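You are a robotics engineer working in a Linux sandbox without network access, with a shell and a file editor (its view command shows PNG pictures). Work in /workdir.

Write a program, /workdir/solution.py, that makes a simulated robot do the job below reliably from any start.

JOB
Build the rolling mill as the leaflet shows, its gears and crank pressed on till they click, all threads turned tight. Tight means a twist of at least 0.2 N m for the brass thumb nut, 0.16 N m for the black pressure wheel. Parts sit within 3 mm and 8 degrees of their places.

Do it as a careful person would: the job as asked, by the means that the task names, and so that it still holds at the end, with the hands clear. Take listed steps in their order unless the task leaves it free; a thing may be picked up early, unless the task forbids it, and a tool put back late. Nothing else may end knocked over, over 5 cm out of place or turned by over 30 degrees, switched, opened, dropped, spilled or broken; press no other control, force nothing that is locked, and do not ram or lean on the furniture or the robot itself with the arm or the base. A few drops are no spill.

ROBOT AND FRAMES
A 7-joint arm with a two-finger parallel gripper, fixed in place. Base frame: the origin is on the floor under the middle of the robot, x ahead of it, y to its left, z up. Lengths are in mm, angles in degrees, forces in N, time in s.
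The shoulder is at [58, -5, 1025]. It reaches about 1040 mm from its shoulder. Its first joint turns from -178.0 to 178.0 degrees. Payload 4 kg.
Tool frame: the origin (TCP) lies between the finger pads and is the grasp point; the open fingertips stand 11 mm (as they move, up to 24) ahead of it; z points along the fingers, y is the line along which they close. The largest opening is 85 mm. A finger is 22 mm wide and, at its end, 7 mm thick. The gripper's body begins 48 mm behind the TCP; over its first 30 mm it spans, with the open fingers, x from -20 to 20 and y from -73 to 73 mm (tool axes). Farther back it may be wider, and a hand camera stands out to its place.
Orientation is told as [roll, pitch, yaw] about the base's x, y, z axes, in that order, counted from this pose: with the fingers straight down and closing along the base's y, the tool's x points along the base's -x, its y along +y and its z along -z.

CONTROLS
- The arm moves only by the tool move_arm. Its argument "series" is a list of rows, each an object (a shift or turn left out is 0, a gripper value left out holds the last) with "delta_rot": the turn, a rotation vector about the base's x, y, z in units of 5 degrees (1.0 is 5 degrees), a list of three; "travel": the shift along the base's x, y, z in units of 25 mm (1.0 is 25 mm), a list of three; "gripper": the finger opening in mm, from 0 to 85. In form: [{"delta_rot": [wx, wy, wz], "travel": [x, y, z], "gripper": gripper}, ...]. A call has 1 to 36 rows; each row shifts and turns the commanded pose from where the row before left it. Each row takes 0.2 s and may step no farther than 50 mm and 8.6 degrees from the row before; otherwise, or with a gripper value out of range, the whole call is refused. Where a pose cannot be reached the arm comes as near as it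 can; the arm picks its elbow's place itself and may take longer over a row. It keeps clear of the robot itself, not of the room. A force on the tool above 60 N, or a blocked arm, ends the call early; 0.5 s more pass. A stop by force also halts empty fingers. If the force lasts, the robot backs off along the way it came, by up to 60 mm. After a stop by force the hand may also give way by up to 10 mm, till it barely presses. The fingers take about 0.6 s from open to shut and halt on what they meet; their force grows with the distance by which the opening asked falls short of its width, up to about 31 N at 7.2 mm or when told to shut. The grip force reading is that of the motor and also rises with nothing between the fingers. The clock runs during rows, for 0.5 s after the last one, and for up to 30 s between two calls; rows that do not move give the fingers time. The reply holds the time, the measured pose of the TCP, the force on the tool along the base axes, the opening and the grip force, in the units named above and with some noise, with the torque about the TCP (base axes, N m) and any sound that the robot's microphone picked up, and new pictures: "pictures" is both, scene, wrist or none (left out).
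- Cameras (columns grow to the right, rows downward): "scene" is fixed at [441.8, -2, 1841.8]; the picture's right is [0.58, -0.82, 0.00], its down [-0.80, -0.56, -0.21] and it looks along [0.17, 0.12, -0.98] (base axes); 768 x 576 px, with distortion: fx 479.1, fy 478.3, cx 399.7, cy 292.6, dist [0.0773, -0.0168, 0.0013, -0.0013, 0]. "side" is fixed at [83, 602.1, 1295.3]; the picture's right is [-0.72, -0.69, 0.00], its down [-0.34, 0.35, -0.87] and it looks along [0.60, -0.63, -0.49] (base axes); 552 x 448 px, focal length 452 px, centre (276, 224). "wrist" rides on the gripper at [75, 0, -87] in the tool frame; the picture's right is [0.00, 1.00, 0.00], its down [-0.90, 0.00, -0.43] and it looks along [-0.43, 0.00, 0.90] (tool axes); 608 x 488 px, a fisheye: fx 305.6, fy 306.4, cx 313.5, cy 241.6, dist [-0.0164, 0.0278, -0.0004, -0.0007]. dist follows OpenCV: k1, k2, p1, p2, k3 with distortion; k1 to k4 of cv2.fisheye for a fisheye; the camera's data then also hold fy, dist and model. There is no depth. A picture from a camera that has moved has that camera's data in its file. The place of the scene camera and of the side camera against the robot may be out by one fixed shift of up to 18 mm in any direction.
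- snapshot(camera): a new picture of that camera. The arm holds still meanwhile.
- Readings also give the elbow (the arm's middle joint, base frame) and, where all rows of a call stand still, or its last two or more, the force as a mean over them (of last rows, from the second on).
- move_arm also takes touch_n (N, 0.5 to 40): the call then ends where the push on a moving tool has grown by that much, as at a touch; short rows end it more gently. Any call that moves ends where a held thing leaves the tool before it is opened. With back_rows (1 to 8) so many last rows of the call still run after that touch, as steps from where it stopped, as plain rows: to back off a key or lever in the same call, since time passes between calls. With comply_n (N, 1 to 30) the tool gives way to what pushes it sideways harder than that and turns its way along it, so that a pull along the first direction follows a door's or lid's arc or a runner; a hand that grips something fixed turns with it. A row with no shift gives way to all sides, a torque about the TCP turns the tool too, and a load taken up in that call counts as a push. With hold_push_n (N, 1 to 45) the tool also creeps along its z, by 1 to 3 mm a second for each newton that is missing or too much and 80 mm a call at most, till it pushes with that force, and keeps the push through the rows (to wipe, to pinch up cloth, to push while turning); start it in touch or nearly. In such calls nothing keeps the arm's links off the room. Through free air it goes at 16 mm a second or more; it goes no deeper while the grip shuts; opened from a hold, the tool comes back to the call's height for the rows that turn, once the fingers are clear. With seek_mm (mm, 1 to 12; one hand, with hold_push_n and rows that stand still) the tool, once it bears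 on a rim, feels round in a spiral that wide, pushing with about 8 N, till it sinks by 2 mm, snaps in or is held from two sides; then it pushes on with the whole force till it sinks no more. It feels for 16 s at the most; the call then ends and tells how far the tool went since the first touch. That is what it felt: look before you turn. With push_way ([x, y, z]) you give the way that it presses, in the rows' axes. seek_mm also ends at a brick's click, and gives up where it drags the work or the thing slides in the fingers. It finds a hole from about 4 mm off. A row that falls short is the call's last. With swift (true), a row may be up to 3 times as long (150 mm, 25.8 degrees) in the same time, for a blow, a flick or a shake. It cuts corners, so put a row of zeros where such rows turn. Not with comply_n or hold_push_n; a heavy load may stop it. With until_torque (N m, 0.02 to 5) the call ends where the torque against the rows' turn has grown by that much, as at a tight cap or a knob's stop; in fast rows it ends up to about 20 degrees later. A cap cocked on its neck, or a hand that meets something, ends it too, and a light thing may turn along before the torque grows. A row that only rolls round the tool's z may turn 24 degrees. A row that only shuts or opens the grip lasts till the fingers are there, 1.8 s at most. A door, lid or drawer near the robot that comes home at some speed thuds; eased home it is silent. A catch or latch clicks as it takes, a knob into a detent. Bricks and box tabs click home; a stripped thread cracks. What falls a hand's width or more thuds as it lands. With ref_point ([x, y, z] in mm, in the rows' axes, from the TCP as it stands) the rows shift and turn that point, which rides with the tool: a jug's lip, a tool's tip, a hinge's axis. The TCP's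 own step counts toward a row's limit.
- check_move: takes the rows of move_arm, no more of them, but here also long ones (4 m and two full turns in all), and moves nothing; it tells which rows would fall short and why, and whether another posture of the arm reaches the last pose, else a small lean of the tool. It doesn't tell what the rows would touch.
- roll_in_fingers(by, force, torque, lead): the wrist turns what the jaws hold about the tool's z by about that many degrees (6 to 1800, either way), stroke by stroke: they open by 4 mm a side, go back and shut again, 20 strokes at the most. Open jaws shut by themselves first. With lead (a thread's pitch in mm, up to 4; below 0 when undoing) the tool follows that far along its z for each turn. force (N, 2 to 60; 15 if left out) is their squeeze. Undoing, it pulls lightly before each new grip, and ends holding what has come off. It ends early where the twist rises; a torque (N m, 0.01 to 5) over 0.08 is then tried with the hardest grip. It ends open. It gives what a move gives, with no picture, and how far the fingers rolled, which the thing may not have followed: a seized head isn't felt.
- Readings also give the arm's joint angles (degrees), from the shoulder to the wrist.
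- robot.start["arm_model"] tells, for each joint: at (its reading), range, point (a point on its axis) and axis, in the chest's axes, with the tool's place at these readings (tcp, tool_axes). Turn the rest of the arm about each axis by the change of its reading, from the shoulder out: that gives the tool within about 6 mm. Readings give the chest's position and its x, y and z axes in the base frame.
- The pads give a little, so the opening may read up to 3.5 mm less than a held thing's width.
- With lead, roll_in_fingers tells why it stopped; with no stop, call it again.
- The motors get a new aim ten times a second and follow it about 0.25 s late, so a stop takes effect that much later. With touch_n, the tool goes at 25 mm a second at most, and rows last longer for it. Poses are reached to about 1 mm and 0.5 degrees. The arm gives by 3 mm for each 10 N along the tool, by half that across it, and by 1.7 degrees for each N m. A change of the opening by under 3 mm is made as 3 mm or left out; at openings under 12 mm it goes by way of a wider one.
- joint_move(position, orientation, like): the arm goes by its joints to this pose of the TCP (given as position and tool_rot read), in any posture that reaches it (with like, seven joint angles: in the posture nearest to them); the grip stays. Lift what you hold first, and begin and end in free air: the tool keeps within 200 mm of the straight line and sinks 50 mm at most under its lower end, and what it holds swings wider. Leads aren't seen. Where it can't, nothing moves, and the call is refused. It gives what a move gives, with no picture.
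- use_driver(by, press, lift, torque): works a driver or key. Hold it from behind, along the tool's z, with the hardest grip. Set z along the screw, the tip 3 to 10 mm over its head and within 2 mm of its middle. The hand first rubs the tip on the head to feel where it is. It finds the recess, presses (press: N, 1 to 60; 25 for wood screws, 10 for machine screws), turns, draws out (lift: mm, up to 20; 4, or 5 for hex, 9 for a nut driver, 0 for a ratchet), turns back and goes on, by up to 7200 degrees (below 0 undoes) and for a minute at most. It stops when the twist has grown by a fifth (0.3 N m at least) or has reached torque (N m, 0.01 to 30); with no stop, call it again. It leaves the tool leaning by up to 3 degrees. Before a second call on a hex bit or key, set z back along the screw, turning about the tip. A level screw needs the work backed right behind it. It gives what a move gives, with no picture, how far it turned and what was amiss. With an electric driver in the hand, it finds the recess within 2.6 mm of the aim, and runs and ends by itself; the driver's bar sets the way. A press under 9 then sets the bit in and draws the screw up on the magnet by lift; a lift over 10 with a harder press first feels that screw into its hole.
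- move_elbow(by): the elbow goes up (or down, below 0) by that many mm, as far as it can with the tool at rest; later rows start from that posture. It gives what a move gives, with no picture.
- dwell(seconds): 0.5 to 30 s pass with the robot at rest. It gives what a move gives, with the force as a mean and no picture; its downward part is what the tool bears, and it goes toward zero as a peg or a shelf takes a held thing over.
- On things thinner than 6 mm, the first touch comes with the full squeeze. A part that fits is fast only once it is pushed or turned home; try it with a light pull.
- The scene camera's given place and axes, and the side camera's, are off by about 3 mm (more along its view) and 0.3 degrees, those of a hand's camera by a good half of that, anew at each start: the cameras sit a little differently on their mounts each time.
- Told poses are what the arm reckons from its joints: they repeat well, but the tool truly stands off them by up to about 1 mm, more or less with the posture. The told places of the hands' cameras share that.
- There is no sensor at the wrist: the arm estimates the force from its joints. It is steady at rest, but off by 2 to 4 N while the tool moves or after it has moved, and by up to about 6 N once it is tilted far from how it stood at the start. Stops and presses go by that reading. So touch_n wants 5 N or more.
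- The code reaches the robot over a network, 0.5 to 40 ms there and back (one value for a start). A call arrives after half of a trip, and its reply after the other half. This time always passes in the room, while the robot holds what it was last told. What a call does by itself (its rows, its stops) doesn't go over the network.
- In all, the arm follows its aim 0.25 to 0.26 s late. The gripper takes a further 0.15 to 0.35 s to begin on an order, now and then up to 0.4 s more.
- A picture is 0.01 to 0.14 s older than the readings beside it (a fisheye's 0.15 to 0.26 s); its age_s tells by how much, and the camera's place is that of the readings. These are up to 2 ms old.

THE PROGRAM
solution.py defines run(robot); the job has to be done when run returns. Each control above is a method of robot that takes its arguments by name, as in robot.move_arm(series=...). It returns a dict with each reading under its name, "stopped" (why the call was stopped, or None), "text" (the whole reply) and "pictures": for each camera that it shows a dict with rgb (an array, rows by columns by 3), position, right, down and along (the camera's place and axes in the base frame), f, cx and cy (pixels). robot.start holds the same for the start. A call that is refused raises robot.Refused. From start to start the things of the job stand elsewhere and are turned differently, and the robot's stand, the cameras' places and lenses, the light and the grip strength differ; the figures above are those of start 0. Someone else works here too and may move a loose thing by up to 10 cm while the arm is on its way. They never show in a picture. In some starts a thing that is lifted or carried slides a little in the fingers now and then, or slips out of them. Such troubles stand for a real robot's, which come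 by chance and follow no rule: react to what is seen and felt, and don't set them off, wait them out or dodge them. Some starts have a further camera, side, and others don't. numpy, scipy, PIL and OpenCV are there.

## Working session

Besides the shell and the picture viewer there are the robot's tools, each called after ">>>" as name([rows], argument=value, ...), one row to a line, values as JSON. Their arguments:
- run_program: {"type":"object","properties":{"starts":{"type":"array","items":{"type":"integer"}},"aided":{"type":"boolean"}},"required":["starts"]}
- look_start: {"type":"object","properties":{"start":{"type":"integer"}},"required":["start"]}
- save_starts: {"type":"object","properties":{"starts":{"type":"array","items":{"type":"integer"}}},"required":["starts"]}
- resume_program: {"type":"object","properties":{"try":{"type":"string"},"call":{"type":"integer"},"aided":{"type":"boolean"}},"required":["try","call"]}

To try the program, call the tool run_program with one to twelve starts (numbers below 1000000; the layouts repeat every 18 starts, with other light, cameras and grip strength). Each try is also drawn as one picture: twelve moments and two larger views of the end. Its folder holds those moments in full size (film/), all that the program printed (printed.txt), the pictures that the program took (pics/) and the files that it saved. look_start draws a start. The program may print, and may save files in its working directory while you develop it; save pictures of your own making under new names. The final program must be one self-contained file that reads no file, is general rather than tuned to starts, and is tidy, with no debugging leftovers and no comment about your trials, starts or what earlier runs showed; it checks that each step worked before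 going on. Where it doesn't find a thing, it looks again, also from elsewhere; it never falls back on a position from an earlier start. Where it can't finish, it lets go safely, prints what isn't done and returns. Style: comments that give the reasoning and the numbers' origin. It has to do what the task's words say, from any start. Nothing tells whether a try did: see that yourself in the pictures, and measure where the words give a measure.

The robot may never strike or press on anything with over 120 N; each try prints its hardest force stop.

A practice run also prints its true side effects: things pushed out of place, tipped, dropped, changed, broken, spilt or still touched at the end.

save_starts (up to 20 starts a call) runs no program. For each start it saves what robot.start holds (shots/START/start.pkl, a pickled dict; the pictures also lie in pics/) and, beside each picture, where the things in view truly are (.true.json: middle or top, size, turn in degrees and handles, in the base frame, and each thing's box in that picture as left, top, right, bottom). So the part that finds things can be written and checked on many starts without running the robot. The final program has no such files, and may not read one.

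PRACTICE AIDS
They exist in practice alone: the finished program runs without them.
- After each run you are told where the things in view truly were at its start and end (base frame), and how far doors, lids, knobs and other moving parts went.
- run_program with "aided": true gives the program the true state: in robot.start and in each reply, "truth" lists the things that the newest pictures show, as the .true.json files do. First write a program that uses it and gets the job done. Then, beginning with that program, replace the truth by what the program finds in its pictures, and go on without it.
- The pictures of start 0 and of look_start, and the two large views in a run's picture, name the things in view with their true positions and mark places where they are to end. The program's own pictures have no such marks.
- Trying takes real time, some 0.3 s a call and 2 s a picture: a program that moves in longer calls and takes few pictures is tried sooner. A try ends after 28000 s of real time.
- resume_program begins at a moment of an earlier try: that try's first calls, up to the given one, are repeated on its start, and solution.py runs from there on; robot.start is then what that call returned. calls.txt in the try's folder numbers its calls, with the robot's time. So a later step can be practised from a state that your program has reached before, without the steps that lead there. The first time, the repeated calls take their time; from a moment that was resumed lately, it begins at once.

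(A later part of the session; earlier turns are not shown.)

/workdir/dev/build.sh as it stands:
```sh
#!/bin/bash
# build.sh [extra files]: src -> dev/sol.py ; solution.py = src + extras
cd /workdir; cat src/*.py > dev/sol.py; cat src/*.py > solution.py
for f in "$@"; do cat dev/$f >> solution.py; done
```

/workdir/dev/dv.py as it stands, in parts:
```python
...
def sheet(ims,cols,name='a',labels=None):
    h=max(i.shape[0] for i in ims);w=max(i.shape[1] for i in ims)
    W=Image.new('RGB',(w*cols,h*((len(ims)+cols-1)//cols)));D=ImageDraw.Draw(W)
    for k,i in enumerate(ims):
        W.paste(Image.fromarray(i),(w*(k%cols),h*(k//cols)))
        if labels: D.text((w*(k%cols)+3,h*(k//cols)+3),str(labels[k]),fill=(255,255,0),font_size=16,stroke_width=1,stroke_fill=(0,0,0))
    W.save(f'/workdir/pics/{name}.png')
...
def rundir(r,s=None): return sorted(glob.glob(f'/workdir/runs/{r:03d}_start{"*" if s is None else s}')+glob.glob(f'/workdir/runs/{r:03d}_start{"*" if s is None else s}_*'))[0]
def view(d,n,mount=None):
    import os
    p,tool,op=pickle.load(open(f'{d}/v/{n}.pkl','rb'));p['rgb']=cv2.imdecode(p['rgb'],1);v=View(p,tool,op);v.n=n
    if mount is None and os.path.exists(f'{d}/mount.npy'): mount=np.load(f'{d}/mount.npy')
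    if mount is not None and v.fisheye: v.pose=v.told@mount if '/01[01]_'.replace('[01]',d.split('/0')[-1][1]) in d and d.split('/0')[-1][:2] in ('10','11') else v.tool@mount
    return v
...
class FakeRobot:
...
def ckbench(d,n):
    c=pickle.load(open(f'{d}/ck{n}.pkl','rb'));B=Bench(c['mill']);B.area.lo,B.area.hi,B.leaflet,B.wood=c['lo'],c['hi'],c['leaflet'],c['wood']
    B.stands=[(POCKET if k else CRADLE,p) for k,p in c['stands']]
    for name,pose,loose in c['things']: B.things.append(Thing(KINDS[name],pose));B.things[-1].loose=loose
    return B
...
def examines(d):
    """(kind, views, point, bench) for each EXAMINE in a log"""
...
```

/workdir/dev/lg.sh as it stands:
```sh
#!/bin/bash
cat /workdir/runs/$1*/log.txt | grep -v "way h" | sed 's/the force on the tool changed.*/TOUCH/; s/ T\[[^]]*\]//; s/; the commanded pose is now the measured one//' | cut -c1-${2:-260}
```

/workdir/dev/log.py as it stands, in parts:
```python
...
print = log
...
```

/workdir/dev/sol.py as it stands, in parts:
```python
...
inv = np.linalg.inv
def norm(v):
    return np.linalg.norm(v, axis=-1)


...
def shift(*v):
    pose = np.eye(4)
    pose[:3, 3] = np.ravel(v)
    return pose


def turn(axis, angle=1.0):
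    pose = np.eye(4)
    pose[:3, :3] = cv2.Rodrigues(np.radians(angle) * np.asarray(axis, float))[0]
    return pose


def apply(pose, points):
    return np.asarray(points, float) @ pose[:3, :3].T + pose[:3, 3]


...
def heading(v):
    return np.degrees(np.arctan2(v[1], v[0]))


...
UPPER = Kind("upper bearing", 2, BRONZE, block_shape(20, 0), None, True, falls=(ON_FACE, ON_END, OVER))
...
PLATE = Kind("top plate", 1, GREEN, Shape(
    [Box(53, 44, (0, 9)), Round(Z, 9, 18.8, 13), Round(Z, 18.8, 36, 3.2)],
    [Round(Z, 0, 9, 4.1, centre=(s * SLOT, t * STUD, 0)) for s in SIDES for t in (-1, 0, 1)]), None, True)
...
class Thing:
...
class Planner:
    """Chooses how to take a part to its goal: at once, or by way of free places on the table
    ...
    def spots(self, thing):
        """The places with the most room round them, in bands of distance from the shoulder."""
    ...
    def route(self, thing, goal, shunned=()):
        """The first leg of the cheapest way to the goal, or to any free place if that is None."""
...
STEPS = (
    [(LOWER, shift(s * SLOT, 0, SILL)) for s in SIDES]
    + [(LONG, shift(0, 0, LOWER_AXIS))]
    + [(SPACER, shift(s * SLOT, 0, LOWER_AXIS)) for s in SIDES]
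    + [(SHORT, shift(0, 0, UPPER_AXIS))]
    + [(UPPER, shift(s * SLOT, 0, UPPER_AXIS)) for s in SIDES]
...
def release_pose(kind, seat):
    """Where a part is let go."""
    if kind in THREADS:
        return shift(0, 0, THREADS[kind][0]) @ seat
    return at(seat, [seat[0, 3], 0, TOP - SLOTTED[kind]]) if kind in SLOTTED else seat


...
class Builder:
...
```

```bash
cd /workdir; cat src/25_parts.py src/40_arm.py
```

```text
# ---------------------------------------------------------------- the kit
# Sizes are measured in the hand camera's pictures. The mill's axes: x runs along the rollers
# toward the crank, y from the front to the back, z up from the table top.

SIDES = (-1, 1)
SLOT, STUD, PEG = 42.0, 35.0, 45.0      # the slots' x, the studs' y, the table pegs' y
SILL, PEDESTAL, TOP = 33.8, 60.8, 112.0


def frame_shape():
    solids, cuts = [Box(65.5, 61.6, (1, 16.2))], []
    for s in SIDES:
        column = (s * 31.4, s * 52.6)
        solids += [Box(column, 43.6, (16.2, TOP)), Box(23.7, (s * 38.4, s * 51.6), (16.2, PEDESTAL)),
                   Round(Z, TOP, 124.7, 3.05, centre=(s * SLOT, -s * STUD, 0)),
                   Round(Z, TOP, 136.7, 3.7, centre=(s * SLOT, s * STUD, 0))]
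        solids += [Round(Z, PEDESTAL, 71.3, 2.3, centre=(t * 12, s * PEG, 0)) for t in SIDES]
        cuts += [Box((s * 33.7, s * 50.3), 15.1, (SILL, TOP)), Box(column, 11.45, (SILL, TOP))]
    return Shape(solids, cuts, step=2)


def block_shape(height, *notches):
    return Shape([Box(7.5, 14.4, (0, height))],
                 [Round(X, -7.5, 7.5, 7.2, centre=(0, 0, z)) for z in notches])


def roller_shape(*more):
    return Shape([Round(X, -29.3, 29.3, 17), Round(X, -54, -29.3, 6.8), Round(X, 29.3, 55, 6.8),
                  Round(X, 55, 68, 5.2), *more])


def resting_on(pose, shape):
    """The pose raised or lowered so that the shape touches the level z = 0."""
    return shift(0, 0, -apply(pose, shape.points)[:, 2].min()) @ pose


class Kind:
    """A sort of thing: its form and colour, how many the kit has and how it may lie.

    The first of its rests is the way it is laid out, in its wooden stand if it has one; the
    others, turned by the given falls, are how it can come to lie once it has tipped over.
    """

    sharpness = 0.75    # the usual share of matched edges in a near picture

    def __init__(self, name, count, colour, shape, axis=None, half_turn=False, stand=None, falls=()):
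        self.name, self.count, self.colour, self.shape = name, count, colour, shape
        self.axis, self.stand = axis, stand
        self.family = {RED: BLACK, STEEL: BLACK, BRASS: BRONZE}.get(colour, colour)     # colours that blend
        self.twins = [np.eye(4)] + [turn(Z, 180)] * half_turn
        self.rests = [shift(0, 0, -stand.lo[2] if stand else 0)] + [resting_on(fall, shape) for fall in falls]

    def turned(self, a, b):
        """The angle between two of its poses, leaving out the turns that make no difference."""
        if self.axis is None:
            return min(norm(turn_between(a @ twin, b)) for twin in self.twins)
        return min(angle_between((a @ twin)[:3, :3] @ self.axis, b[:3, :3] @ self.axis) for twin in self.twins)

    def yaws(self, rest, step):
        """The turns about the vertical under which it looks different."""
        if self.axis is not None and abs(rest[2, :3] @ self.axis) > 0.99:
            return [0.0]
        return np.arange(0, 180 if len(self.twins) > 1 and abs(rest[2, 2]) > 0.99 else 360, step)


FRAME = frame_shape()
FITTINGS = Shape([solid for solid in FRAME.solids if isinstance(solid, Round)]      # the frame's bare steel
                 + [Round(Z, 16, 21, 6, centre=(s * 55.4, t * 53, 0)) for s in SIDES for t in SIDES])
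GREEN, RED, BLACK, STEEL, BRASS, BRONZE, GLARE, WOOD, OTHER = range(9)
AS_IS, ON_FACE, ON_END, OVER = np.eye(4), turn(Y, 90), turn(X, 90), turn(X, 180)
GEAR = Shape([Round(X, -6.1, 6.1, 17.2)], [Round(X, -6.1, 6.1, 5.5)])
POCKET = Shape([Box(26, 20, (-22.2, -17)), Box(11, 15, (-17, -10))], step=4)
CRADLE = Shape([Box(46, 36, (-22, -17))] + [Box((s * 17, s * 27), 20, (-17, -12)) for s in SIDES], step=4)

LOWER = Kind("lower bearing", 2, BRONZE, block_shape(20, 20), None, True, falls=(ON_FACE, ON_END, OVER))
UPPER = Kind("upper bearing", 2, BRONZE, block_shape(20, 0), None, True, falls=(ON_FACE, ON_END, OVER))
SPACER = Kind("spacer", 2, BLACK, block_shape(35, 0, 35), None, True, falls=(ON_FACE, ON_END))
LONG = Kind("long roller", 1, STEEL, roller_shape(Round(X, 68, 85.5, 3.8)), X, stand=CRADLE, falls=(AS_IS,))
SHORT = Kind("short roller", 1, STEEL, roller_shape(), X, stand=CRADLE, falls=(AS_IS,))
TABLE = Kind("steel table", 2, STEEL, Shape(
    [Box(22, 21.9, (0, 10))], [Round(Z, 0, 10, 3.3, centre=(s * 12, 0, 0)) for s in SIDES]), None, True)
PLATE = Kind("top plate", 1, GREEN, Shape(
    [Box(53, 44, (0, 9)), Round(Z, 9, 18.8, 13), Round(Z, 18.8, 36, 3.2)],
    [Round(Z, 0, 9, 4.1, centre=(s * SLOT, t * STUD, 0)) for s in SIDES for t in (-1, 0, 1)]), None, True)
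NUT = Kind("thumb nut", 2, BRASS, Shape([Round(Z, 5, 16, 12.2), Round(Z, 0, 5, 7.3)], [Round(Z, 0, 16, 4)]), Z,
           falls=(ON_FACE, turn(Y, 45), OVER))
WHEEL = Kind("pressure wheel", 2, BLACK, Shape(
    [Round(Z, 0, 12, 3.7), Round(Z, 12, 22.5, 7.6), Round(Z, 22.5, 30, 17.9), Round(Z, 30, 44.4, 12.8)]), Z,
    falls=(turn(Y, 108), turn(Y, 58), OVER))
TEE = Kind("centre gear", 1, STEEL, Shape(
    [Round(Z, 0, 8, 24), Round(Z, 8, 38.7, 8), Round(X, -26, 26, 3.4, centre=(0, 0, 31.6))]), None, True,
    falls=(turn(X, 118), turn(X, 118) @ turn(Z, 19), turn(X, 118) @ turn(Z, -19), OVER))
BLACK_GEAR = Kind("black gear", 1, BLACK, GEAR, X, True, stand=POCKET, falls=(ON_FACE, AS_IS))
BRASS_GEAR = Kind("brass gear", 1, BRASS, GEAR, X, True, stand=POCKET, falls=(ON_FACE, AS_IS))
CRANK = Kind("crank", 1, RED, Shape(
    [Round(Z, 0, 15, 9.9), Box((0, 46), 6, (0, 4.6)), Round(Z, 4.6, 36, 7.8, centre=(39, 0, 0)),
     Round(Z, 36, 44, 7.8, 5.9, centre=(39, 0, 0))],
    [Round(Z, 0, 15, 4.6)]),
    falls=(turn(X, 90) @ turn(Z, -3), turn(X, -90) @ turn(Z, 3), turn(Y, 215)))
BLOCK = Kind("wooden block", 1, WOOD, Shape(
    [Box(55, 18, (0, 16))], [Round(Z, 3, 16, 4.2, centre=(s * 32, 0, 0)) for s in SIDES]), None, True)
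TRAY = Kind("gears' tray", 1, WOOD, Shape([Box(41.6, 19.6, (0, 5.5))] + [
    Box((x + s * 6.7, x + s * 10.9), 14.8, (5.5, 12.4)) for x in (-25, 25) for s in SIDES]), None, True)
PATCH = Kind("patch of colour", 0, OTHER, Shape([Round(Z, -10, 15, 18)]))
# The models have no teeth, so from close by fewer of their edges match.
WHEEL.sharpness = TEE.sharpness = BLACK_GEAR.sharpness = BRASS_GEAR.sharpness = 0.4
PARTS = (LOWER, UPPER, SPACER, LONG, SHORT, TABLE, PLATE, NUT, WHEEL, TEE, BLACK_GEAR, BRASS_GEAR, CRANK)


class Thing:
    def __init__(self, kind, pose):
        self.kind, self.shape, self.pose = kind, kind.shape, pose
        self.loose = True           # not yet built in
        self.examined = False       # seen close by from several sides, as it now lies

    @property
    def middle(self):
        return apply(self.pose, self.shape.middle)

    def is_at(self, pose, slack, play=np.zeros(3)):
        """Whether it is within slack mm of a pose, or of the straight way from there along play."""
        off = (self.pose - pose)[:3, 3]
        off = off - np.clip(off @ unit(play), 0, norm(play)) * unit(play)
        return norm(off) < slack and self.kind.turned(self.pose, pose) < 7


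# ---------------------------------------------------------------- the arm

FINGERS_DOWN = np.diag([-1.0, 1.0, -1.0, 1.0])


class Trouble(Exception):
    """A step did not go as it should."""


def lean_to(way):
    """The least turn that takes straight down to the given direction."""
    return turn(unit(np.cross(-Z, way)), angle_between(-Z, way))


class Arm:
    """The robot's controls in terms of poses, with a model of what the arm can reach."""

    def __init__(self, robot):
        self.robot = robot
        start, model = robot.start, robot.start["arm_model"]
        joints = np.array(model["point"])
        self.shoulder = np.array(start["chest position"]) + [joints[0][0], joints[0][1], joints[1][2]]
        self.upper, self.fore = norm(joints[3] - joints[1]), norm(joints[5] - joints[3])
        self.hand = norm(model["tcp"] - joints[5])
        self.sounds = []
        self.read(start)
        self.mount = inv(self.pose) @ View(start["pictures"]["wrist"]).told     # the camera in tool axes
        self.aim, self.readings = self.pose.copy(), 1

    def read(self, reply):
        self.reply, self.opening = reply, reply["opening"]
        self.pose = shift(reply["position"])
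        self.pose[:3, :3] = Rotation.from_euler("xyz", reply["tool_rot"], degrees=True).as_matrix()
        self.pose = self.pose @ FINGERS_DOWN
        self.force = np.array(reply.get("mean force", reply["wrist_force"]), float)
        self.sounds += re.findall("snap|click|thud|crack", reply["text"])
        return reply

    @property
    def place(self):
        return self.pose[:3, 3]

    def empty(self):
        """Whether the fingers have lost what they held; no part is gripped at under 12 mm."""
        return self.opening < 5 or "left the tool" in self.reply["text"]

    def clicked(self):
        return "snap" in self.sounds or "click" in self.sounds

    def posture(self, poses):
        """With the elbow up: the wrist's distance from the shoulder, its bend and its roll."""
        x, y, z, place = np.moveaxis(poses[..., :3, :], -1, 0)
        line = place - self.hand * z - self.shoulder
        span, side = norm(line), unit(np.cross(Z, line))
        cosine = np.clip((self.upper ** 2 + span ** 2 - self.fore ** 2) / (2 * self.upper * span), -1, 1)[..., None]
        fore = unit(line - self.upper * unit(cosine * line + np.sqrt(1 - cosine ** 2) * np.cross(line, side)))
        # Where the fingers point above the forearm's line, the wrist bends the other way.
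        way = np.sign((np.cross(fore, z) * side).sum(-1))
        bend = way * np.degrees(np.arccos(np.clip((fore * z).sum(-1), -1, 1)))
        return span, bend, np.degrees(np.arctan2((fore * y).sum(-1), (fore * x).sum(-1)))

    def strain(self, poses):
        """0 for a comfortable pose, rising toward the joints' ends, infinite beyond them.

        Past 130 degrees of roll the arm swings its elbow out sideways, and a wrist that is
        nearly straight has to spin fast, so both are avoided.
        """
        span, bend, roll = self.posture(poses)
        slack = self.upper + self.fore - span
        strain = sum(np.maximum(0, excess) for excess in (
            (25 - slack) / 10, (bend - 100) / 10, (abs(roll) - 115) / 8, (330 - span) / 30))
        return np.where((slack < 4) | (span < 270) | (bend < 12) | (bend > 113) | (abs(roll) > 140), np.inf, strain)

    def facing(self, point):
        return heading(np.asarray(point)[:2] - self.shoulder[:2])

    def stance(self, point, lean=0.0, spin=0.0):
        """A tool pose: the fingers lean away from the robot; at spin 0 the camera is beyond them."""
        return (shift(point) @ turn(Z, self.facing(point)) @ turn(Y, -lean)
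                @ turn(Z, 180 + spin) @ FINGERS_DOWN)

    def sweep(self, a, b, via=()):
        """Poses a row apart from a to b, by way of some places. The more the fingers' lean changes,
        the more upright they pass, and the wrist rolls evenly, so that it keeps off its stop."""
        corners = np.array([a[:3, 3], *via, b[:3, 3]])
        lengths = np.r_[0, np.cumsum(norm(np.diff(corners, axis=0)))]
        rolls, za, zb = self.posture(np.array([a, b]))[2], a[:3, 2], b[:3, 2]
        poses = [a]
        for part in np.linspace(0, 1, 200)[1:-1]:
            place = [np.interp(part * lengths[-1], lengths, column) for column in corners.T]
            way = (1 - part) * za + part * zb - 2 * part * (1 - part) * norm(za - zb) * Z
            pose = self.within_reach(shift(place) @ lean_to(way) @ FINGERS_DOWN, 10)
            pose = pose @ turn(Z, self.posture(pose)[2] - np.interp(part, (0, 1), rolls))
            if norm((pose - poses[-1])[:3, 3]) > 40 or norm(turn_between(poses[-1], pose)) > 7:
                poses.append(pose)
        return poses[1:] + [b]

    def move(self, *poses, grip=None, pace=45.0, rest=0, picture=False, **options):
        """Goes through the poses in straight lines, pace mm a row. Returns why it stopped, or None."""
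        rows, last = [], self.aim
        for pose in poses or [self.aim]:
            way, rot = pose[:3, 3] - last[:3, 3], turn_between(last, pose)
            if pose is not (poses or [pose])[-1] and norm(way) + norm(rot) < 0.5:
                continue
            count = int(max(norm(way) / pace, norm(rot) / 8.4)) + 1
            rows += [{"travel": (way / count / 25).tolist(), "delta_rot": (rot / count / 5).tolist()}
                     for _ in range(count)]
            last = pose
        rows += [{"travel": [0, 0, 0]} for _ in range(rest)]
        if grip is not None:
            rows[0]["gripper"] = float(np.clip(grip, 0, 85))
        moved = norm(last[:3, 3] - self.aim[:3, 3]) > 1.5
        while rows:
            series, rows = rows[:36], rows[36:]
            shown = {"pictures": "wrist"} if picture and not rows else {}
            reply = self.read(self.robot.move_arm(series=series, **shown, **options))
            stopped = reply["stopped"] or ("out of reach" if "out of reach" in reply["text"] else None)
            if stopped or "hold_push_n" in options:
                self.lose_aim()
                return stopped
        # The tool lands about 0.3 mm off the commanded pose, which is not told: a running mean
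        # of the readings since the last stop finds it.
        self.aim = last.copy()
        if moved and rest and not options:
            self.readings += 1
            self.aim = between(self.aim, self.pose, 1 / min(self.readings, 6))
        return None

    def lose_aim(self):
        self.aim, self.readings = self.pose.copy(), 0

    def go(self, *poses, **options):
        """A move through free air."""
        stopped = self.move(*poses, **options)
        if stopped:
            raise Trouble(f"a move ended early: {stopped}")

    def feel(self, pose):
        """Goes toward a pose till the tool touches something, and returns by how much it fell short.
        The force estimate jumps as the arm sets off, so a touch only counts when it repeats."""
        way, short = unit(pose[:3, 3] - self.place), np.inf
        while True:
            stopped = self.move(pose, touch_n=7, rest=2)
            before, short = short, (pose[:3, 3] - self.place) @ way
            if not stopped or "left the tool" in stopped or not 2 < short < before - 1.5:
                return short
            self.move(shift(-4 * way) @ self.aim)

    def look(self, *poses, **options):
        """Moves, comes to rest and takes a picture with the hand's camera."""
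        self.go(*poses, rest=3, picture=True, **options)
        view = View(self.reply["pictures"]["wrist"], self.pose, self.opening)
        view.pose = self.pose @ self.mount
        return view

    def within_reach(self, pose, margin=4):
        """The pose with the fingers leaned outward or inward as far as it takes to keep the arm
        margin mm short of its full stretch, and the wrist margin degrees off its stop and off straight."""
        axis, options = unit(np.cross(pose[:3, 3] - self.shoulder, Z)), []
        for lean in sorted(range(-60, 61), key=abs):
            leaning = nudge(pose, np.r_[0, 0, 0, lean * axis])
            span, bend, _ = self.posture(leaning)
            options.append((min(self.upper + self.fore - span, 117 - bend, bend - 8), leaning))
            if options[-1][0] >= margin:
                break
        return best(options)[1]

    def roll(self, by, **options):
        """Turns what is between the fingers. Returns how far they rolled and why they stopped."""
        reply = self.read(self.robot.roll_in_fingers(by=by, **options))
        self.lose_aim()
        return reply["fingers rolled"], reply["stopped"] or ""

    def rise_and_untwist(self, height):
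        """Goes straight up or down to a height and turns the wrist back toward mid-range."""
        raised = self.within_reach(at(self.aim, [*self.aim[:2, 3], height]))
        roll = 0.8 * self.reply["joint angles"][6]
        self.move(*[raised @ turn(Z, roll * part) for part in np.linspace(0, 1, 5)])

    def contorted(self, twist=70):
        """Whether the wrist is bent backward or the upper arm is twisted by more than so much."""
        angles = self.reply["joint angles"]
        return angles[5] < 0 or abs(angles[2]) > twist

    def unwind(self, point):
        """Takes up the posture that the model assumes, elbow up and wrist mid-range, at a point."""
        self.rise_and_untwist(point[2])
        pose = self.stance(point)
        self.move(*self.sweep(self.aim, pose))
        # A move by the joints swings wide, so it is only begun high up.
        if self.contorted(25) and self.place[2] > point[2] - 30:
            angles = Rotation.from_matrix((pose @ FINGERS_DOWN)[:3, :3]).as_euler("xyz", degrees=True)
            self.read(self.robot.joint_move(position=pose[:3, 3].tolist(), orientation=angles.tolist(),
                                            like=[float(self.facing(point)), 15, 0, 85, 0, 80, 0]))
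            self.lose_aim()
```

```bash
cd /workdir; dev/lg.sh 026_start95 200 | sed -n 285,372p | cut -c1-210; cat dev/tf.py
```

```text
  #129 t370 move n4 pic g=0.0 p[459.3 301.7 774.5] F[-0.1 -0.3 0.6] o15.2 g39.9 j[-2 95 2 40 -3] 
  view 52
hand grip 52
   TRUE-est tool [ 1.28  0.73 -0.22] yaw 1 tilt 180 est tilt 0
  #130 t371 move n3 p[459.7 302.4 804.7] F[1.1 0.5 -1.9] o15.2 g39.6 j[-2 94 2 44 -3] 
  #131 t375 move n18 pic p[622.0 268.7 899.5] F[-1.1 -1.4 0.1] o15.2 g39.9 j[-5 57 4 74 17] 
  view 53
frame [-0.17  0.07  0.  ] 0.71
hand hover 53
   TRUE-est tool [ 0.56  0.49 -0.21] yaw 0 tilt 180 est tilt 0
  #132 t376 move n3 p[621.6 268.7 891.4] F[0.1 -0.3 -1.1] o15.2 g40.0 j[-5 57 4 73 18] 
  #133 t378 move n3 touch_n=7 p[621.6 268.5 878.6] F[0.4 -1.7 -2.0] o15.2 g39.3 j[-5 58 4 71 17] 
   short -0.3
   TRUE-est tool [ 1.06  0.64 -0.12] yaw 0 tilt 180 est tilt 0
  #134 t379 move n3 g=21.2 p[621.6 268.5 878.7] F[0.6 -1.7 -1.5] o21.4 g0.0 j[-5 58 4 71 17] 
  #135 t380 move n3 p[621.7 268.9 919.1] F[1.3 0.3 -0.7] o21.4 g0.1 j[-5 54 4 77 18] 
  #136 t384 move n12 pic g=85.0 p[519.3 298.4 838.2] F[-0.2 -0.5 -0.2] o85.1 g0.0 j[5 110 4 13 -13] 
  view 54
CHECK upper bearing 54 [0.98] [ 0.61 -0.22  0.  ] 0.6 0.75
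   TRUE-est mill [ 1.18 -0.02  0.52] yaw 0 tilt 180 est tilt 0
== ck 136 upper bearing real 641s cpu 59s
ROUTE upper bearing 5.2 True w 15 [ 0.    0.   34.47] [ 0.  0. -1.] gripcost 0.41 
  #137 t386 move n10 pic g=31.0 p[409.6 227.1 842.1] F[0.8 0.5 -0.0] o30.7 g0.1 j[1 109 -1 41 -14] 
  view 55
seen 55 [-0.23 -0.96  0.  ] [0.65] 0.68 1.0
   TRUE-est mill [0.68 1.15 0.32] yaw 0 tilt 180 est tilt 0
   audit []
  #138 t388 move n6 g=31.0 p[478.7 249.1 788.7] F[0.6 -0.3 -1.2] o30.7 g0.1 j[1 97 -1 41 -11] 
  #139 t390 move n3 touch_n=7 p[478.7 249.8 774.5] F[-0.8 -1.6 1.6] o30.7 g0.0 j[1 98 -1 39 -11] 
  #140 t392 move n4 pic g=0.0 p[478.8 249.8 774.6] F[-0.6 -1.7 1.7] o14.9 g39.7 j[1 98 -1 39 -11] 
  view 56
hand grip 56
   TRUE-est tool [ 1.24  0.2  -0.22] yaw 0 tilt 180 est tilt 0
  #141 t393 move n3 p[478.9 249.9 804.5] F[0.1 0.4 -2.8] o14.9 g40.1 j[1 96 -1 43 -11] 
  #142 t398 move n21 p[702.3 188.2 904.8] F[-0.3 -1.1 -1.0] o14.9 g39.2 j[-3 38 2 84 23] 
DROP upper bearing [ 71.76  -0.56 140.3 ]
  #143 t399 move n4 g=28.9 p[702.6 188.2 904.8] F[-1.0 -0.2 -1.6] o29.7 g0.1 j[-3 38 2 84 23] 
  #144 t400 move n1 p[702.7 188.5 929.4] F[-0.7 0.0 -1.8] o29.7 g0.1 j[-3 34 2 88 23] 
  #145 t402 move n5 g=0.0 p[703.0 188.3 929.4] F[0.4 -1.1 -2.0] o0.0 g32.0 j[-3 34 2 88 23] 
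TROUBLE dropped on purpose
  #146 t403 move n3 p[702.6 188.4 968.9] F[0.0 -0.3 -1.9] o0.0 g31.9 j[-2 27 2 95 23] 
== ck 146 upper bearing real 669s cpu 60s
  #147 t405 move n7 pic g=85.0 p[596.3 214.6 955.1] F[0.9 0.7 1.0] o85.1 g0.1 j[0 71 0 67 0] 
  view 57
   audit []
  #148 t408 move n8 pic g=85.0 p[692.0 126.2 954.6] F[-0.9 -0.1 -0.2] o85.1 g0.0 j[3 52 -2 77 1] 
  view 58
   audit []
  #149 t412 move n17 pic g=85.0 p[689.4 132.2 837.7] F[-0.1 -0.2 1.5] o85.1 g0.0 j[20 75 -21 48 -74] 
  view 59
  #150 t416 move n17 pic g=85.0 p[802.4 170.5 834.9] F[-1.8 -0.8 -1.1] o85.1 g0.1 j[2 32 -2 69 1] 
  view 60
  #151 t420 move n17 pic g=85.0 p[787.5 168.6 830.7] F[-0.2 0.5 0.4] o85.1 g0.1 j[-14 63 18 38 79] 
  view 61
   make_out upper bearing [(1.49, 89, 8), (1.55, 90, 8), (1.54, 90, 8), (1.38, 90, 8), (0.96, 0, 10)]
EXAMINE upper bearing [59, 60, 61] [817.9395571195389, 175.74559502611538, 757.6832192447007] 1.55 [168.93  75.82   7.5 ]
   TRUE-est mill [ 1.04  0.34 -0.18] yaw 20 tilt 90 est tilt 90
ROUTE upper bearing 0.5 False w 20.74742419823943 [-20.32   5.28  10.1 ] [ 0.97 -0.26 -0.01] gripcost 0.54 ROUGH
  #152 t428 move n20 pic g=36.7 p[764.7 171.4 823.3] F[-0.3 0.2 -1.1] o36.3 g0.0 j[10 55 -5 53 -12] 
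  view 62
seen 62 [-0.64 -0.2   0.  ] [0.08] 0.68 1.0
   TRUE-est mill [ 1.36  0.95 -0.18] yaw 19 tilt 90 est tilt 90
   audit []
  #153 t430 move n6 g=36.7 p[819.3 172.0 785.8] F[0.0 0.5 -0.4] o36.3 g0.1 j[9 34 -6 61 -12] 
  #154 t432 move n3 touch_n=7 p[819.2 172.2 767.5] F[-1.1 0.2 -1.5] o36.3 g0.0 j[9 35 -6 59 -12] 
  #155 t433 move n3 g=0.0 p[819.2 172.3 767.7] F[-1.4 0.5 -1.4] o20.1 g40.0 j[9 35 -6 59 -12] 
  #156 t434 move n4 pic g=0.0 p[819.2 172.3 767.7] F[-1.3 0.6 -1.2] o20.1 g39.9 j[9 35 -6 59 -12] 
  view 63
hand grip 63
   TRUE-est tool [ 0.77  0.4  -0.43] yaw -40 tilt 90 est tilt 90
  #157 t436 move n3 p[819.1 172.1 797.2] F[-1.1 0.9 0.2] o20.1 g39.1 j[9 34 -6 62 -12] 
  #158 t442 move n29 p[593.6 556.8 787.4] F[-1.0 -0.1 -0.9] o20.1 g40.0 j[4 38 0 59 -14] 
  #159 t444 move n3 touch_n=7 p[594.3 557.8 770.0] F[-1.7 -0.6 3.1] o20.1 g39.9 j[4 38 0 57 -14] 
  #160 t445 move n3 g=36.1 p[593.7 557.4 766.2] F[-1.0 0.4 0.8] o36.3 g0.2 j[4 38 0 57 -15] 
  #161 t446 move n3 p[593.1 557.2 805.8] F[-2.0 -1.1 0.0] o36.3 g0.1 j[4 37 0 61 -14] 
== ck 161 upper bearing real 734s cpu 64s
  #162 t449 move n10 pic g=85.0 p[504.6 481.9 954.4] F[0.4 -1.4 0.8] o85.1 g0.0 j[1 48 -1 78 1] 
  view 64
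   audit []
  #163 t451 move n6 pic g=85.0 p[559.1 427.6 954.5] F[0.4 -1.4 -0.7] o85.1 g0.1 j[3 48 -2 78 2] 
  view 65
   audit []
  #164 t455 move n16 pic g=85.0 p[512.8 453.4 838.4] F[0.6 -1.4 0.9] o85.1 g0.1 j[19 75 -20 48 -75] 
  view 66
  #165 t459 move n17 pic g=85.0 p[545.9 507.1 812.6] F[-0.8 -0.9 -0.6] o85.1 g0.1 j[1 31 -1 80 0] 
  view 67
  #166 t464 move n18 pic g=85.0 p[574.9 539.2 830.6] F[-0.3 -1.2 -0.6] o85.1 g0.1 j[-15 63 20 38 78] 
  view 68
from tw import *
rng=np.random.default_rng(1)
names=sys.argv[1].split(',') if len(sys.argv)>1 else None
N=int(sys.argv[2]) if len(sys.argv)>2 else 6
runs=[(23,19),(23,18),(22,7),(22,12),(20,5),(22,15),(24,78),(20,9)]
for kind in PARTS:
    if names and kind.name.split()[0] not in names: continue
    step=min(k for k,(kk,_) in enumerate(STEPS) if kk is kind)
    for ri,rest in enumerate(kind.rests):
        if ri==0: continue
        print(kind.name,ri);t0=time.time()
        for i in range(N):
            r,s=runs[(i+ri*3)%len(runs)];d=rundir(r,s);b=Builder(FakeRobot(s%18));B=b.bench=ckbench(d,firstck(d));P=b.planner=Planner(b.arm,B);out=[]
            for kk,seat in STEPS[:step]:
                t=B.loose(kk)[0];t.pose=B.mill@seat;t.loose=False
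            t=B.loose(kind)[0];p0=apply(inv(B.mill),t.middle)*[1,1,0];B.things=[x for x in B.things if x is t or x not in B.loose(kind)]
            while True:
                p=p0*rng.uniform(0.2,1)*(len(sys.argv)<4)+rng.normal(0,50,3)*[1,1,0]
                t.pose=B.mill@shift(p)@turn(Z,rng.uniform(0,360))@rest
                if B.on_table(apply(t.pose,t.shape.points)).all() and P.room(t.shape,t.pose,t)>1: break
            carry(b,kind,STEPS[step][1],out);print('   ',s%18,p[:2].round(),' '.join(out).replace(kind.name+' ',''),flush=True)
```

```bash
cd /workdir/dev; ./build.sh log.py ck.py; python3 -c "
from dv import *
d=rundir(26,101)
vs=[view(d,n) for n in range(148,156)]
sheet([v.rgb for v in vs],4,labels=[v.n for v in vs])
"; ls ../runs/026_start101 | grep -v pkl; ls ../runs/026_start101/film
```

```text
calls.txt
film
film.png
log.txt
mount.npy
pics
printed.txt
solution.py
v
00_0s.png
01_44s.png
02_99s.png
03_168s.png
04_236s.png
05_332s.png
06_463s.png
07_641s.png
08_846s.png
09_1054s.png
10_1231s.png
11_1369s.png
```

View /workdir/pics/a.png

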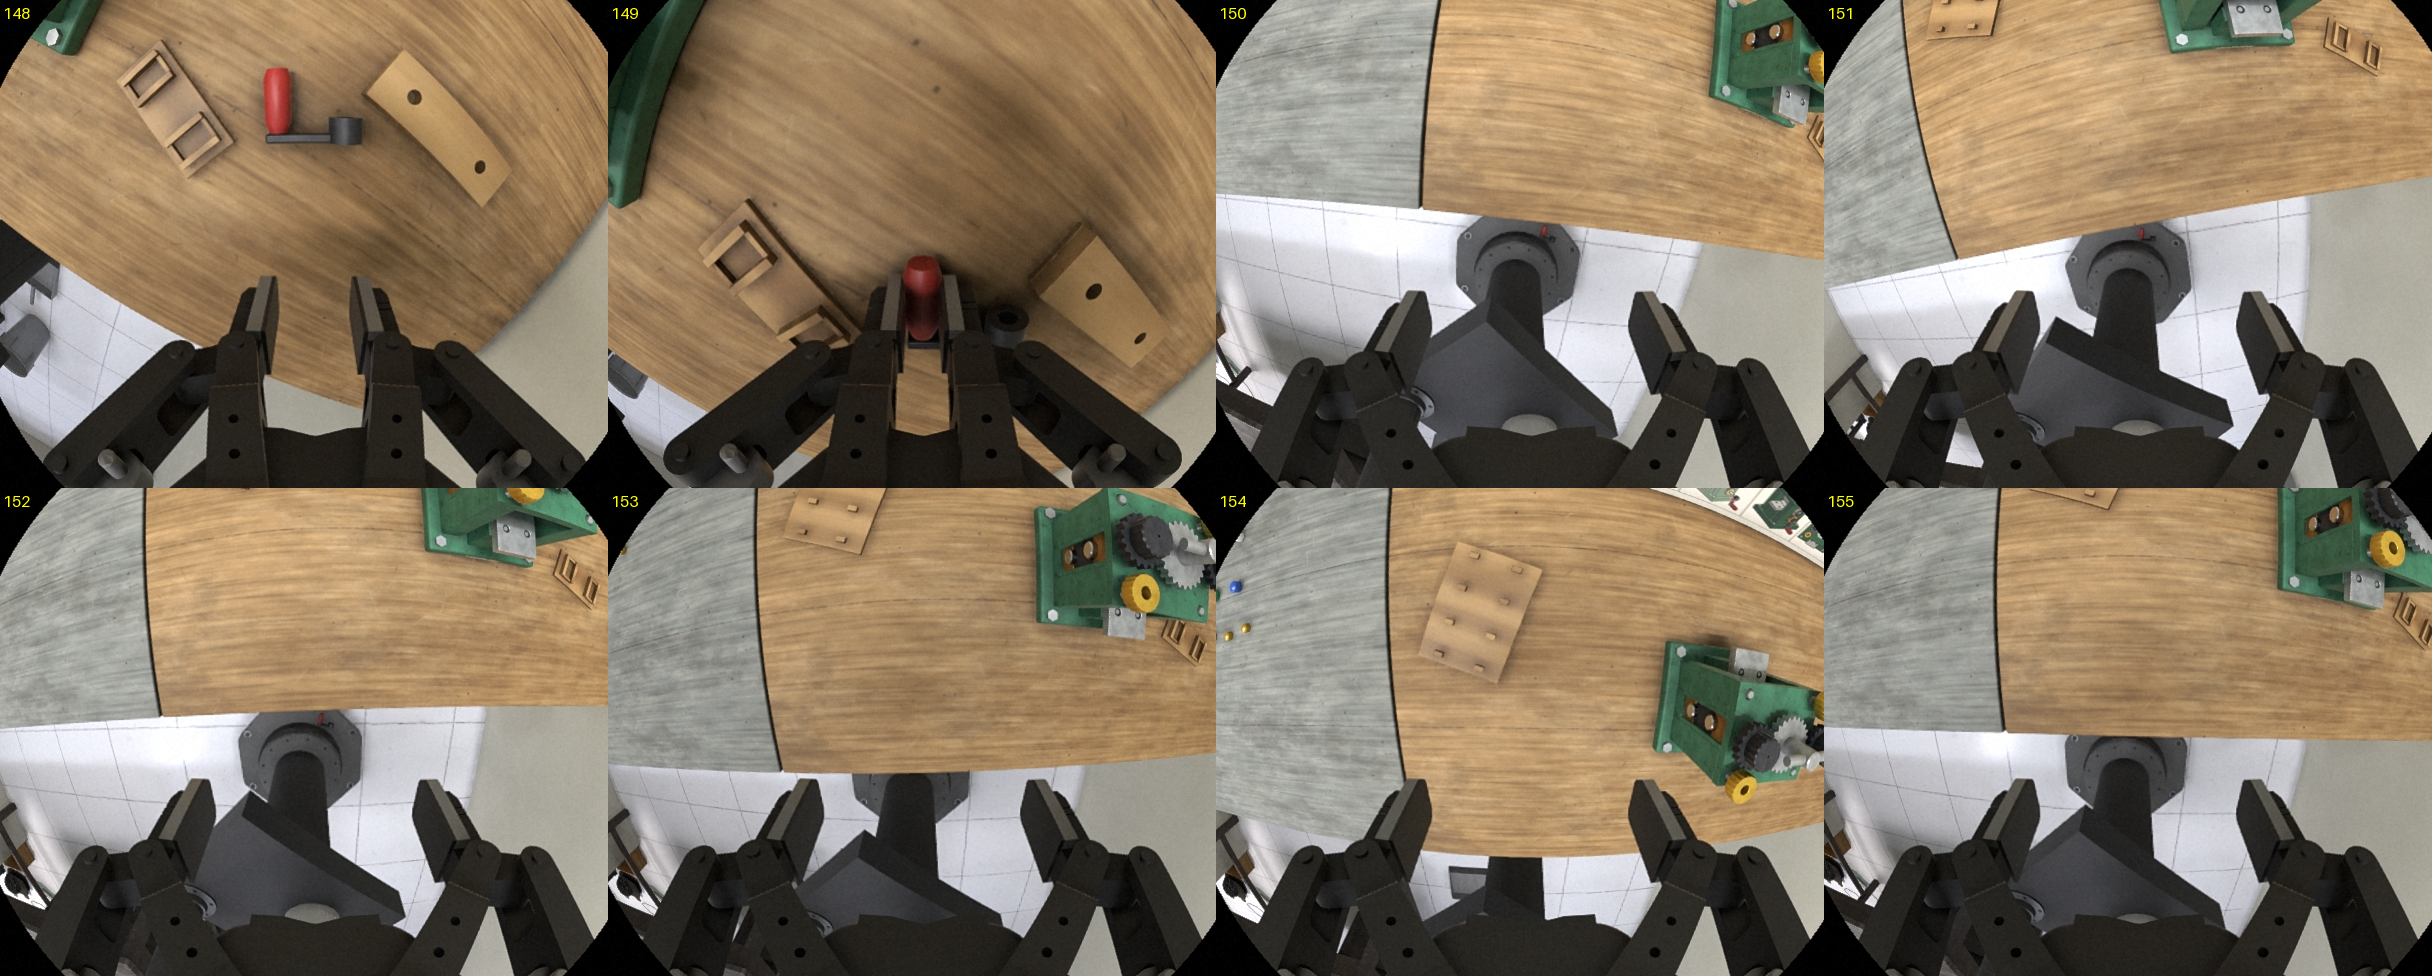

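```bash
cd /workdir/dev; export OMP_NUM_THREADS=1 OPENBLAS_NUM_THREADS=1; cat tw.py; cat > t1.py <<'E'
from dv import *
d=rundir(26,95);b=Builder(FakeRobot(5));B=b.bench=ckbench(d,161);P=b.planner=Planner(b.arm,B)
print([(t.kind.name,apply(inv(B.mill),t.middle).round(),t.loose) for t in B.things]); print(B.area.lo,B.area.hi, apply(inv(B.mill),b.arm.shoulder))
t=Thing(UPPER,B.mill@shift(-265,190,0)@UPPER.rests[1]);B.things.append(t)
print([(apply(inv(B.mill),p).round(),round(c,2)) for p,c in P.spots(t)])
for k in (6,7):
  for sp in (0,180):
    t.pose=B.mill@shift(-265,190,0)@UPPER.rests[1]@turn(Z,sp)
    leg=P.route(t,B.mill@release_pose(*STEPS[k]));print(k,leg.cost)
E
python3 t1.py
```

```text
from dv import *
import sys,time
def audit(b,way):
    A=b.arm;W=[A.aim]+way;F=[between(p,q,f) for p,q in zip(W,W[1:]) for f in (.33,.67,1)]
    cl=[b.clearance(p,10) for p in F];sp,be,ro=A.posture(np.array(F))
    hr=min(b.headroom(p) for p in F)
    r=dict(cl=min(cl),slack=(A.upper+A.fore-sp).min(),bmax=be.max(),bmin=be.min(),roll=abs(ro).max(),span=sp.min(),hr=hr)
    bad=r['cl']<min(3,cl[-1]-1,b.clearance(A.aim,10)-1) or r['slack']<3.5 or r['bmax']>113.5 or r['bmin']<11 or r['roll']>145 or r['span']<265 or hr<0.5
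    return (' '.join(f'{k}={v:.0f}' for k,v in r.items())+f' at{np.argmin(cl)}/{len(cl)}') if bad else ''
def carry(b,kind,seat,out):
    A,B,P=b.arm,b.bench,b.planner
    for n in range(5):
        leg=b.next_leg(kind,seat,[])
        if not leg.grip: out.append(f'NONE {kind.name}');return
        t=leg.thing;t.pose=leg.pose
        def look(*way,**k):
            r=audit(b,list(way));A.aim=way[-1]
            if r: out.append(f'<{kind.name} look {r}>')
            return type('V',(),dict(eye=apply(A.aim,A.mount[:3,3])))
        A.look=look;tool=leg.pose@leg.grip.pose;op=P.opening(tool,leg.grip.width,t)[0]
        if not hasattr(A,'ini'): A.ini=1;A.aim=A.stance(apply(B.mill,PARKING))
        b.look_closely(t,lambda w:2*w[2],op,[tool])
        near=shift(0,0,apply(t.pose,t.shape.points)[:,2].max()+6-apply(tool,hand_shape(op).corners)[:,2].min())@tool
        r=audit(b,b.way_to(near))
        if r: out.append(f'<{kind.name} near {r}>')
        A.aim=A.within_reach(shift(0,0,30)@leg.pose@leg.grip.pose);A.opening=leg.grip.width;b.held=t;b.in_hand=inv(leg.grip.pose)
        to=shift(hover(B.mill[:3,:3]@APPROACH[kind]) if leg.last else 20*Z)@leg.to@leg.grip.pose
        t0=time.time();way=b.way_to(to);t0=time.time()-t0;r=audit(b,way);b.held=None
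        if r or t0>3 or leg.cost>9 or leg.grip.rough: out.append(f'[{kind.name} {leg.cost:.1f} {"R"*leg.grip.rough}{"" if leg.last else "via"} {r} {t0:.1f}s]')
        t.pose=leg.to
        if kind is TEE and np.isclose(t.pose[2,2],ON_RIM[2,2]): t.pose=shift(*t.pose[:2,3],B.level)
        A.aim=A.within_reach(shift(40*(B.mill[:3,:3]@unit(APPROACH[kind]) if leg.last else Z))@leg.to@leg.grip.pose)
        if leg.last: t.pose=B.mill@seat;t.loose=False;next(b.look_round(t,1));return
    out.append(f'LOOP {kind.name}')
if __name__=='__main__':
  for s in eval(sys.argv[1]):
    b=Builder(FakeRobot(s));B=b.bench=layout(s);A=b.arm;P=b.planner=Planner(A,B);out=[]
    B.stands=[(t.kind.stand,t.pose) for t in B.things if t.kind.stand]
    for t in B.things:
        if t.kind in PARTS and norm(t.middle-B.mill[:3,3])<140 and b.hemmed_in(t):
            l=P.route(t,None);out.append(f'ROOM {t.kind.name} {l.cost:.1f}')
            if l.grip: t.pose=l.to
    for kind,seat in STEPS: carry(b,kind,seat,out)
    print(s,' '.join(out),flush=True)
[('thumb nut', array([191., -60.,   8.]), True), ('steel table', array([164., 129.,   5.]), True), ('thumb nut', array([ 91., -75.,   8.]), True), ('top plate', array([329., 137.,  18.]), True), ('steel table', array([ -47., -130.,    5.]), True), ('centre gear', array([ 255., -125.,   19.]), True), ('lower bearing', array([-42.,   0.,  44.]), False), ('crank', array([ 414., -172.,   22.]), True), ('spacer', array([-42.,  -0.,  71.]), False), ('pressure wheel', array([ 147., -208.,   22.]), True), ('upper bearing', array([-42.,   0.,  99.]), False), ('long roller', array([16., -0., 54.]), False), ('spacer', array([42., -0., 71.]), False), ('short roller', array([ 7., -0., 89.]), False), ('brass gear', array([  61., -149.,   22.]), True), ('black gear',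 array([ 111., -144.,   22.]), True), ('pressure wheel', array([358., -86.,  15.]), True), ('wooden block', array([306.,  20.,   8.]), True), ('lower bearing', array([42.,  0., 44.]), False)]
[ -362.  -230. -1000.] [ 502.  562. 1000.] [-249.86 -587.52  285.12]
[(array([-254., -170.,    0.]), np.float64(0.27)), (array([-302., -122.,    0.]), np.float64(0.24)), (array([-302.,  -98.,    0.]), np.float64(0.53)), (array([-302.,  -14.,    0.]), np.float64(1.05)), (array([-302.,  106.,    0.]), np.float64(1.06)), (array([-290.,  178.,    0.]), np.float64(0.03)), (array([-266.,  190.,    0.]), np.float64(0.01))]
6 inf
6 inf
7 inf
7 inf
```

```bash
cd /workdir/dev; for s in 91 99; do ./lg.sh 026_start$s 200 | grep -A40 "DROP top" | grep "DROP\|EXAM\|make_out\|SHOVE\|ROUTE"; done; python3 -c "
from dv import *
ims=[];lab=[]
for s in (91,99):
  d=rundir(26,s);ex=[e for e in examines(d) if e[0] is PLATE]
  e=[e for e in ex if norm(e[2]-e[3].mill[:3,3])<250][0]
  print(apply(inv(e[3].mill),e[3].leaflet[:3,3]),heading((inv(e[3].mill)@e[3].leaflet)[:3,0]))
  for n in e[1]: ims.append(view(d,n).rgb);lab.append(f'{s} {n}')
sheet(ims,3,labels=lab)
"
```

```text
DROP top plate [ -0.75  74.44 178.2 ]
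   make_out top plate [(0.42, 139, 20), (0.62, 0, 18), (0.0, 0, 18), (0.0, 0, 18)]
EXAMINE top plate [81, 82, 83] [642.2269818398956, 436.411332321902, 757.9832192447006] 0.62 [-41.08 190.16  18.  ]
   make_out top plate [(-0.1, 158, 12), (0.0, 0, 18)]
EXAMINE top plate [85, 86, 87] [606.8674691126997, 425.05707711904284, 749.9832192447006] 0.0 [-38.39 209.22  18.  ]
DROP top plate [ -0.24  68.52 178.7 ]
   make_out top plate [(1.64, 147, 18), (0.48, 0, 18), (0.0, 0, 18), (0.0, 0, 18)]
EXAMINE top plate [76, 77, 78] [729.332666401383, 263.67182500513564, 757.6832192447007] 1.64 [ -8.9  180.4   17.52]
SHOVE top plate (array([ -8.88, 180.35,  45.57]), array([ 25. , -43.3,   0. ]))
[-20.14 242.28  -1.22] 0.9996885896404313
[-52.13 234.3    0.42] -2.999587704405081
```

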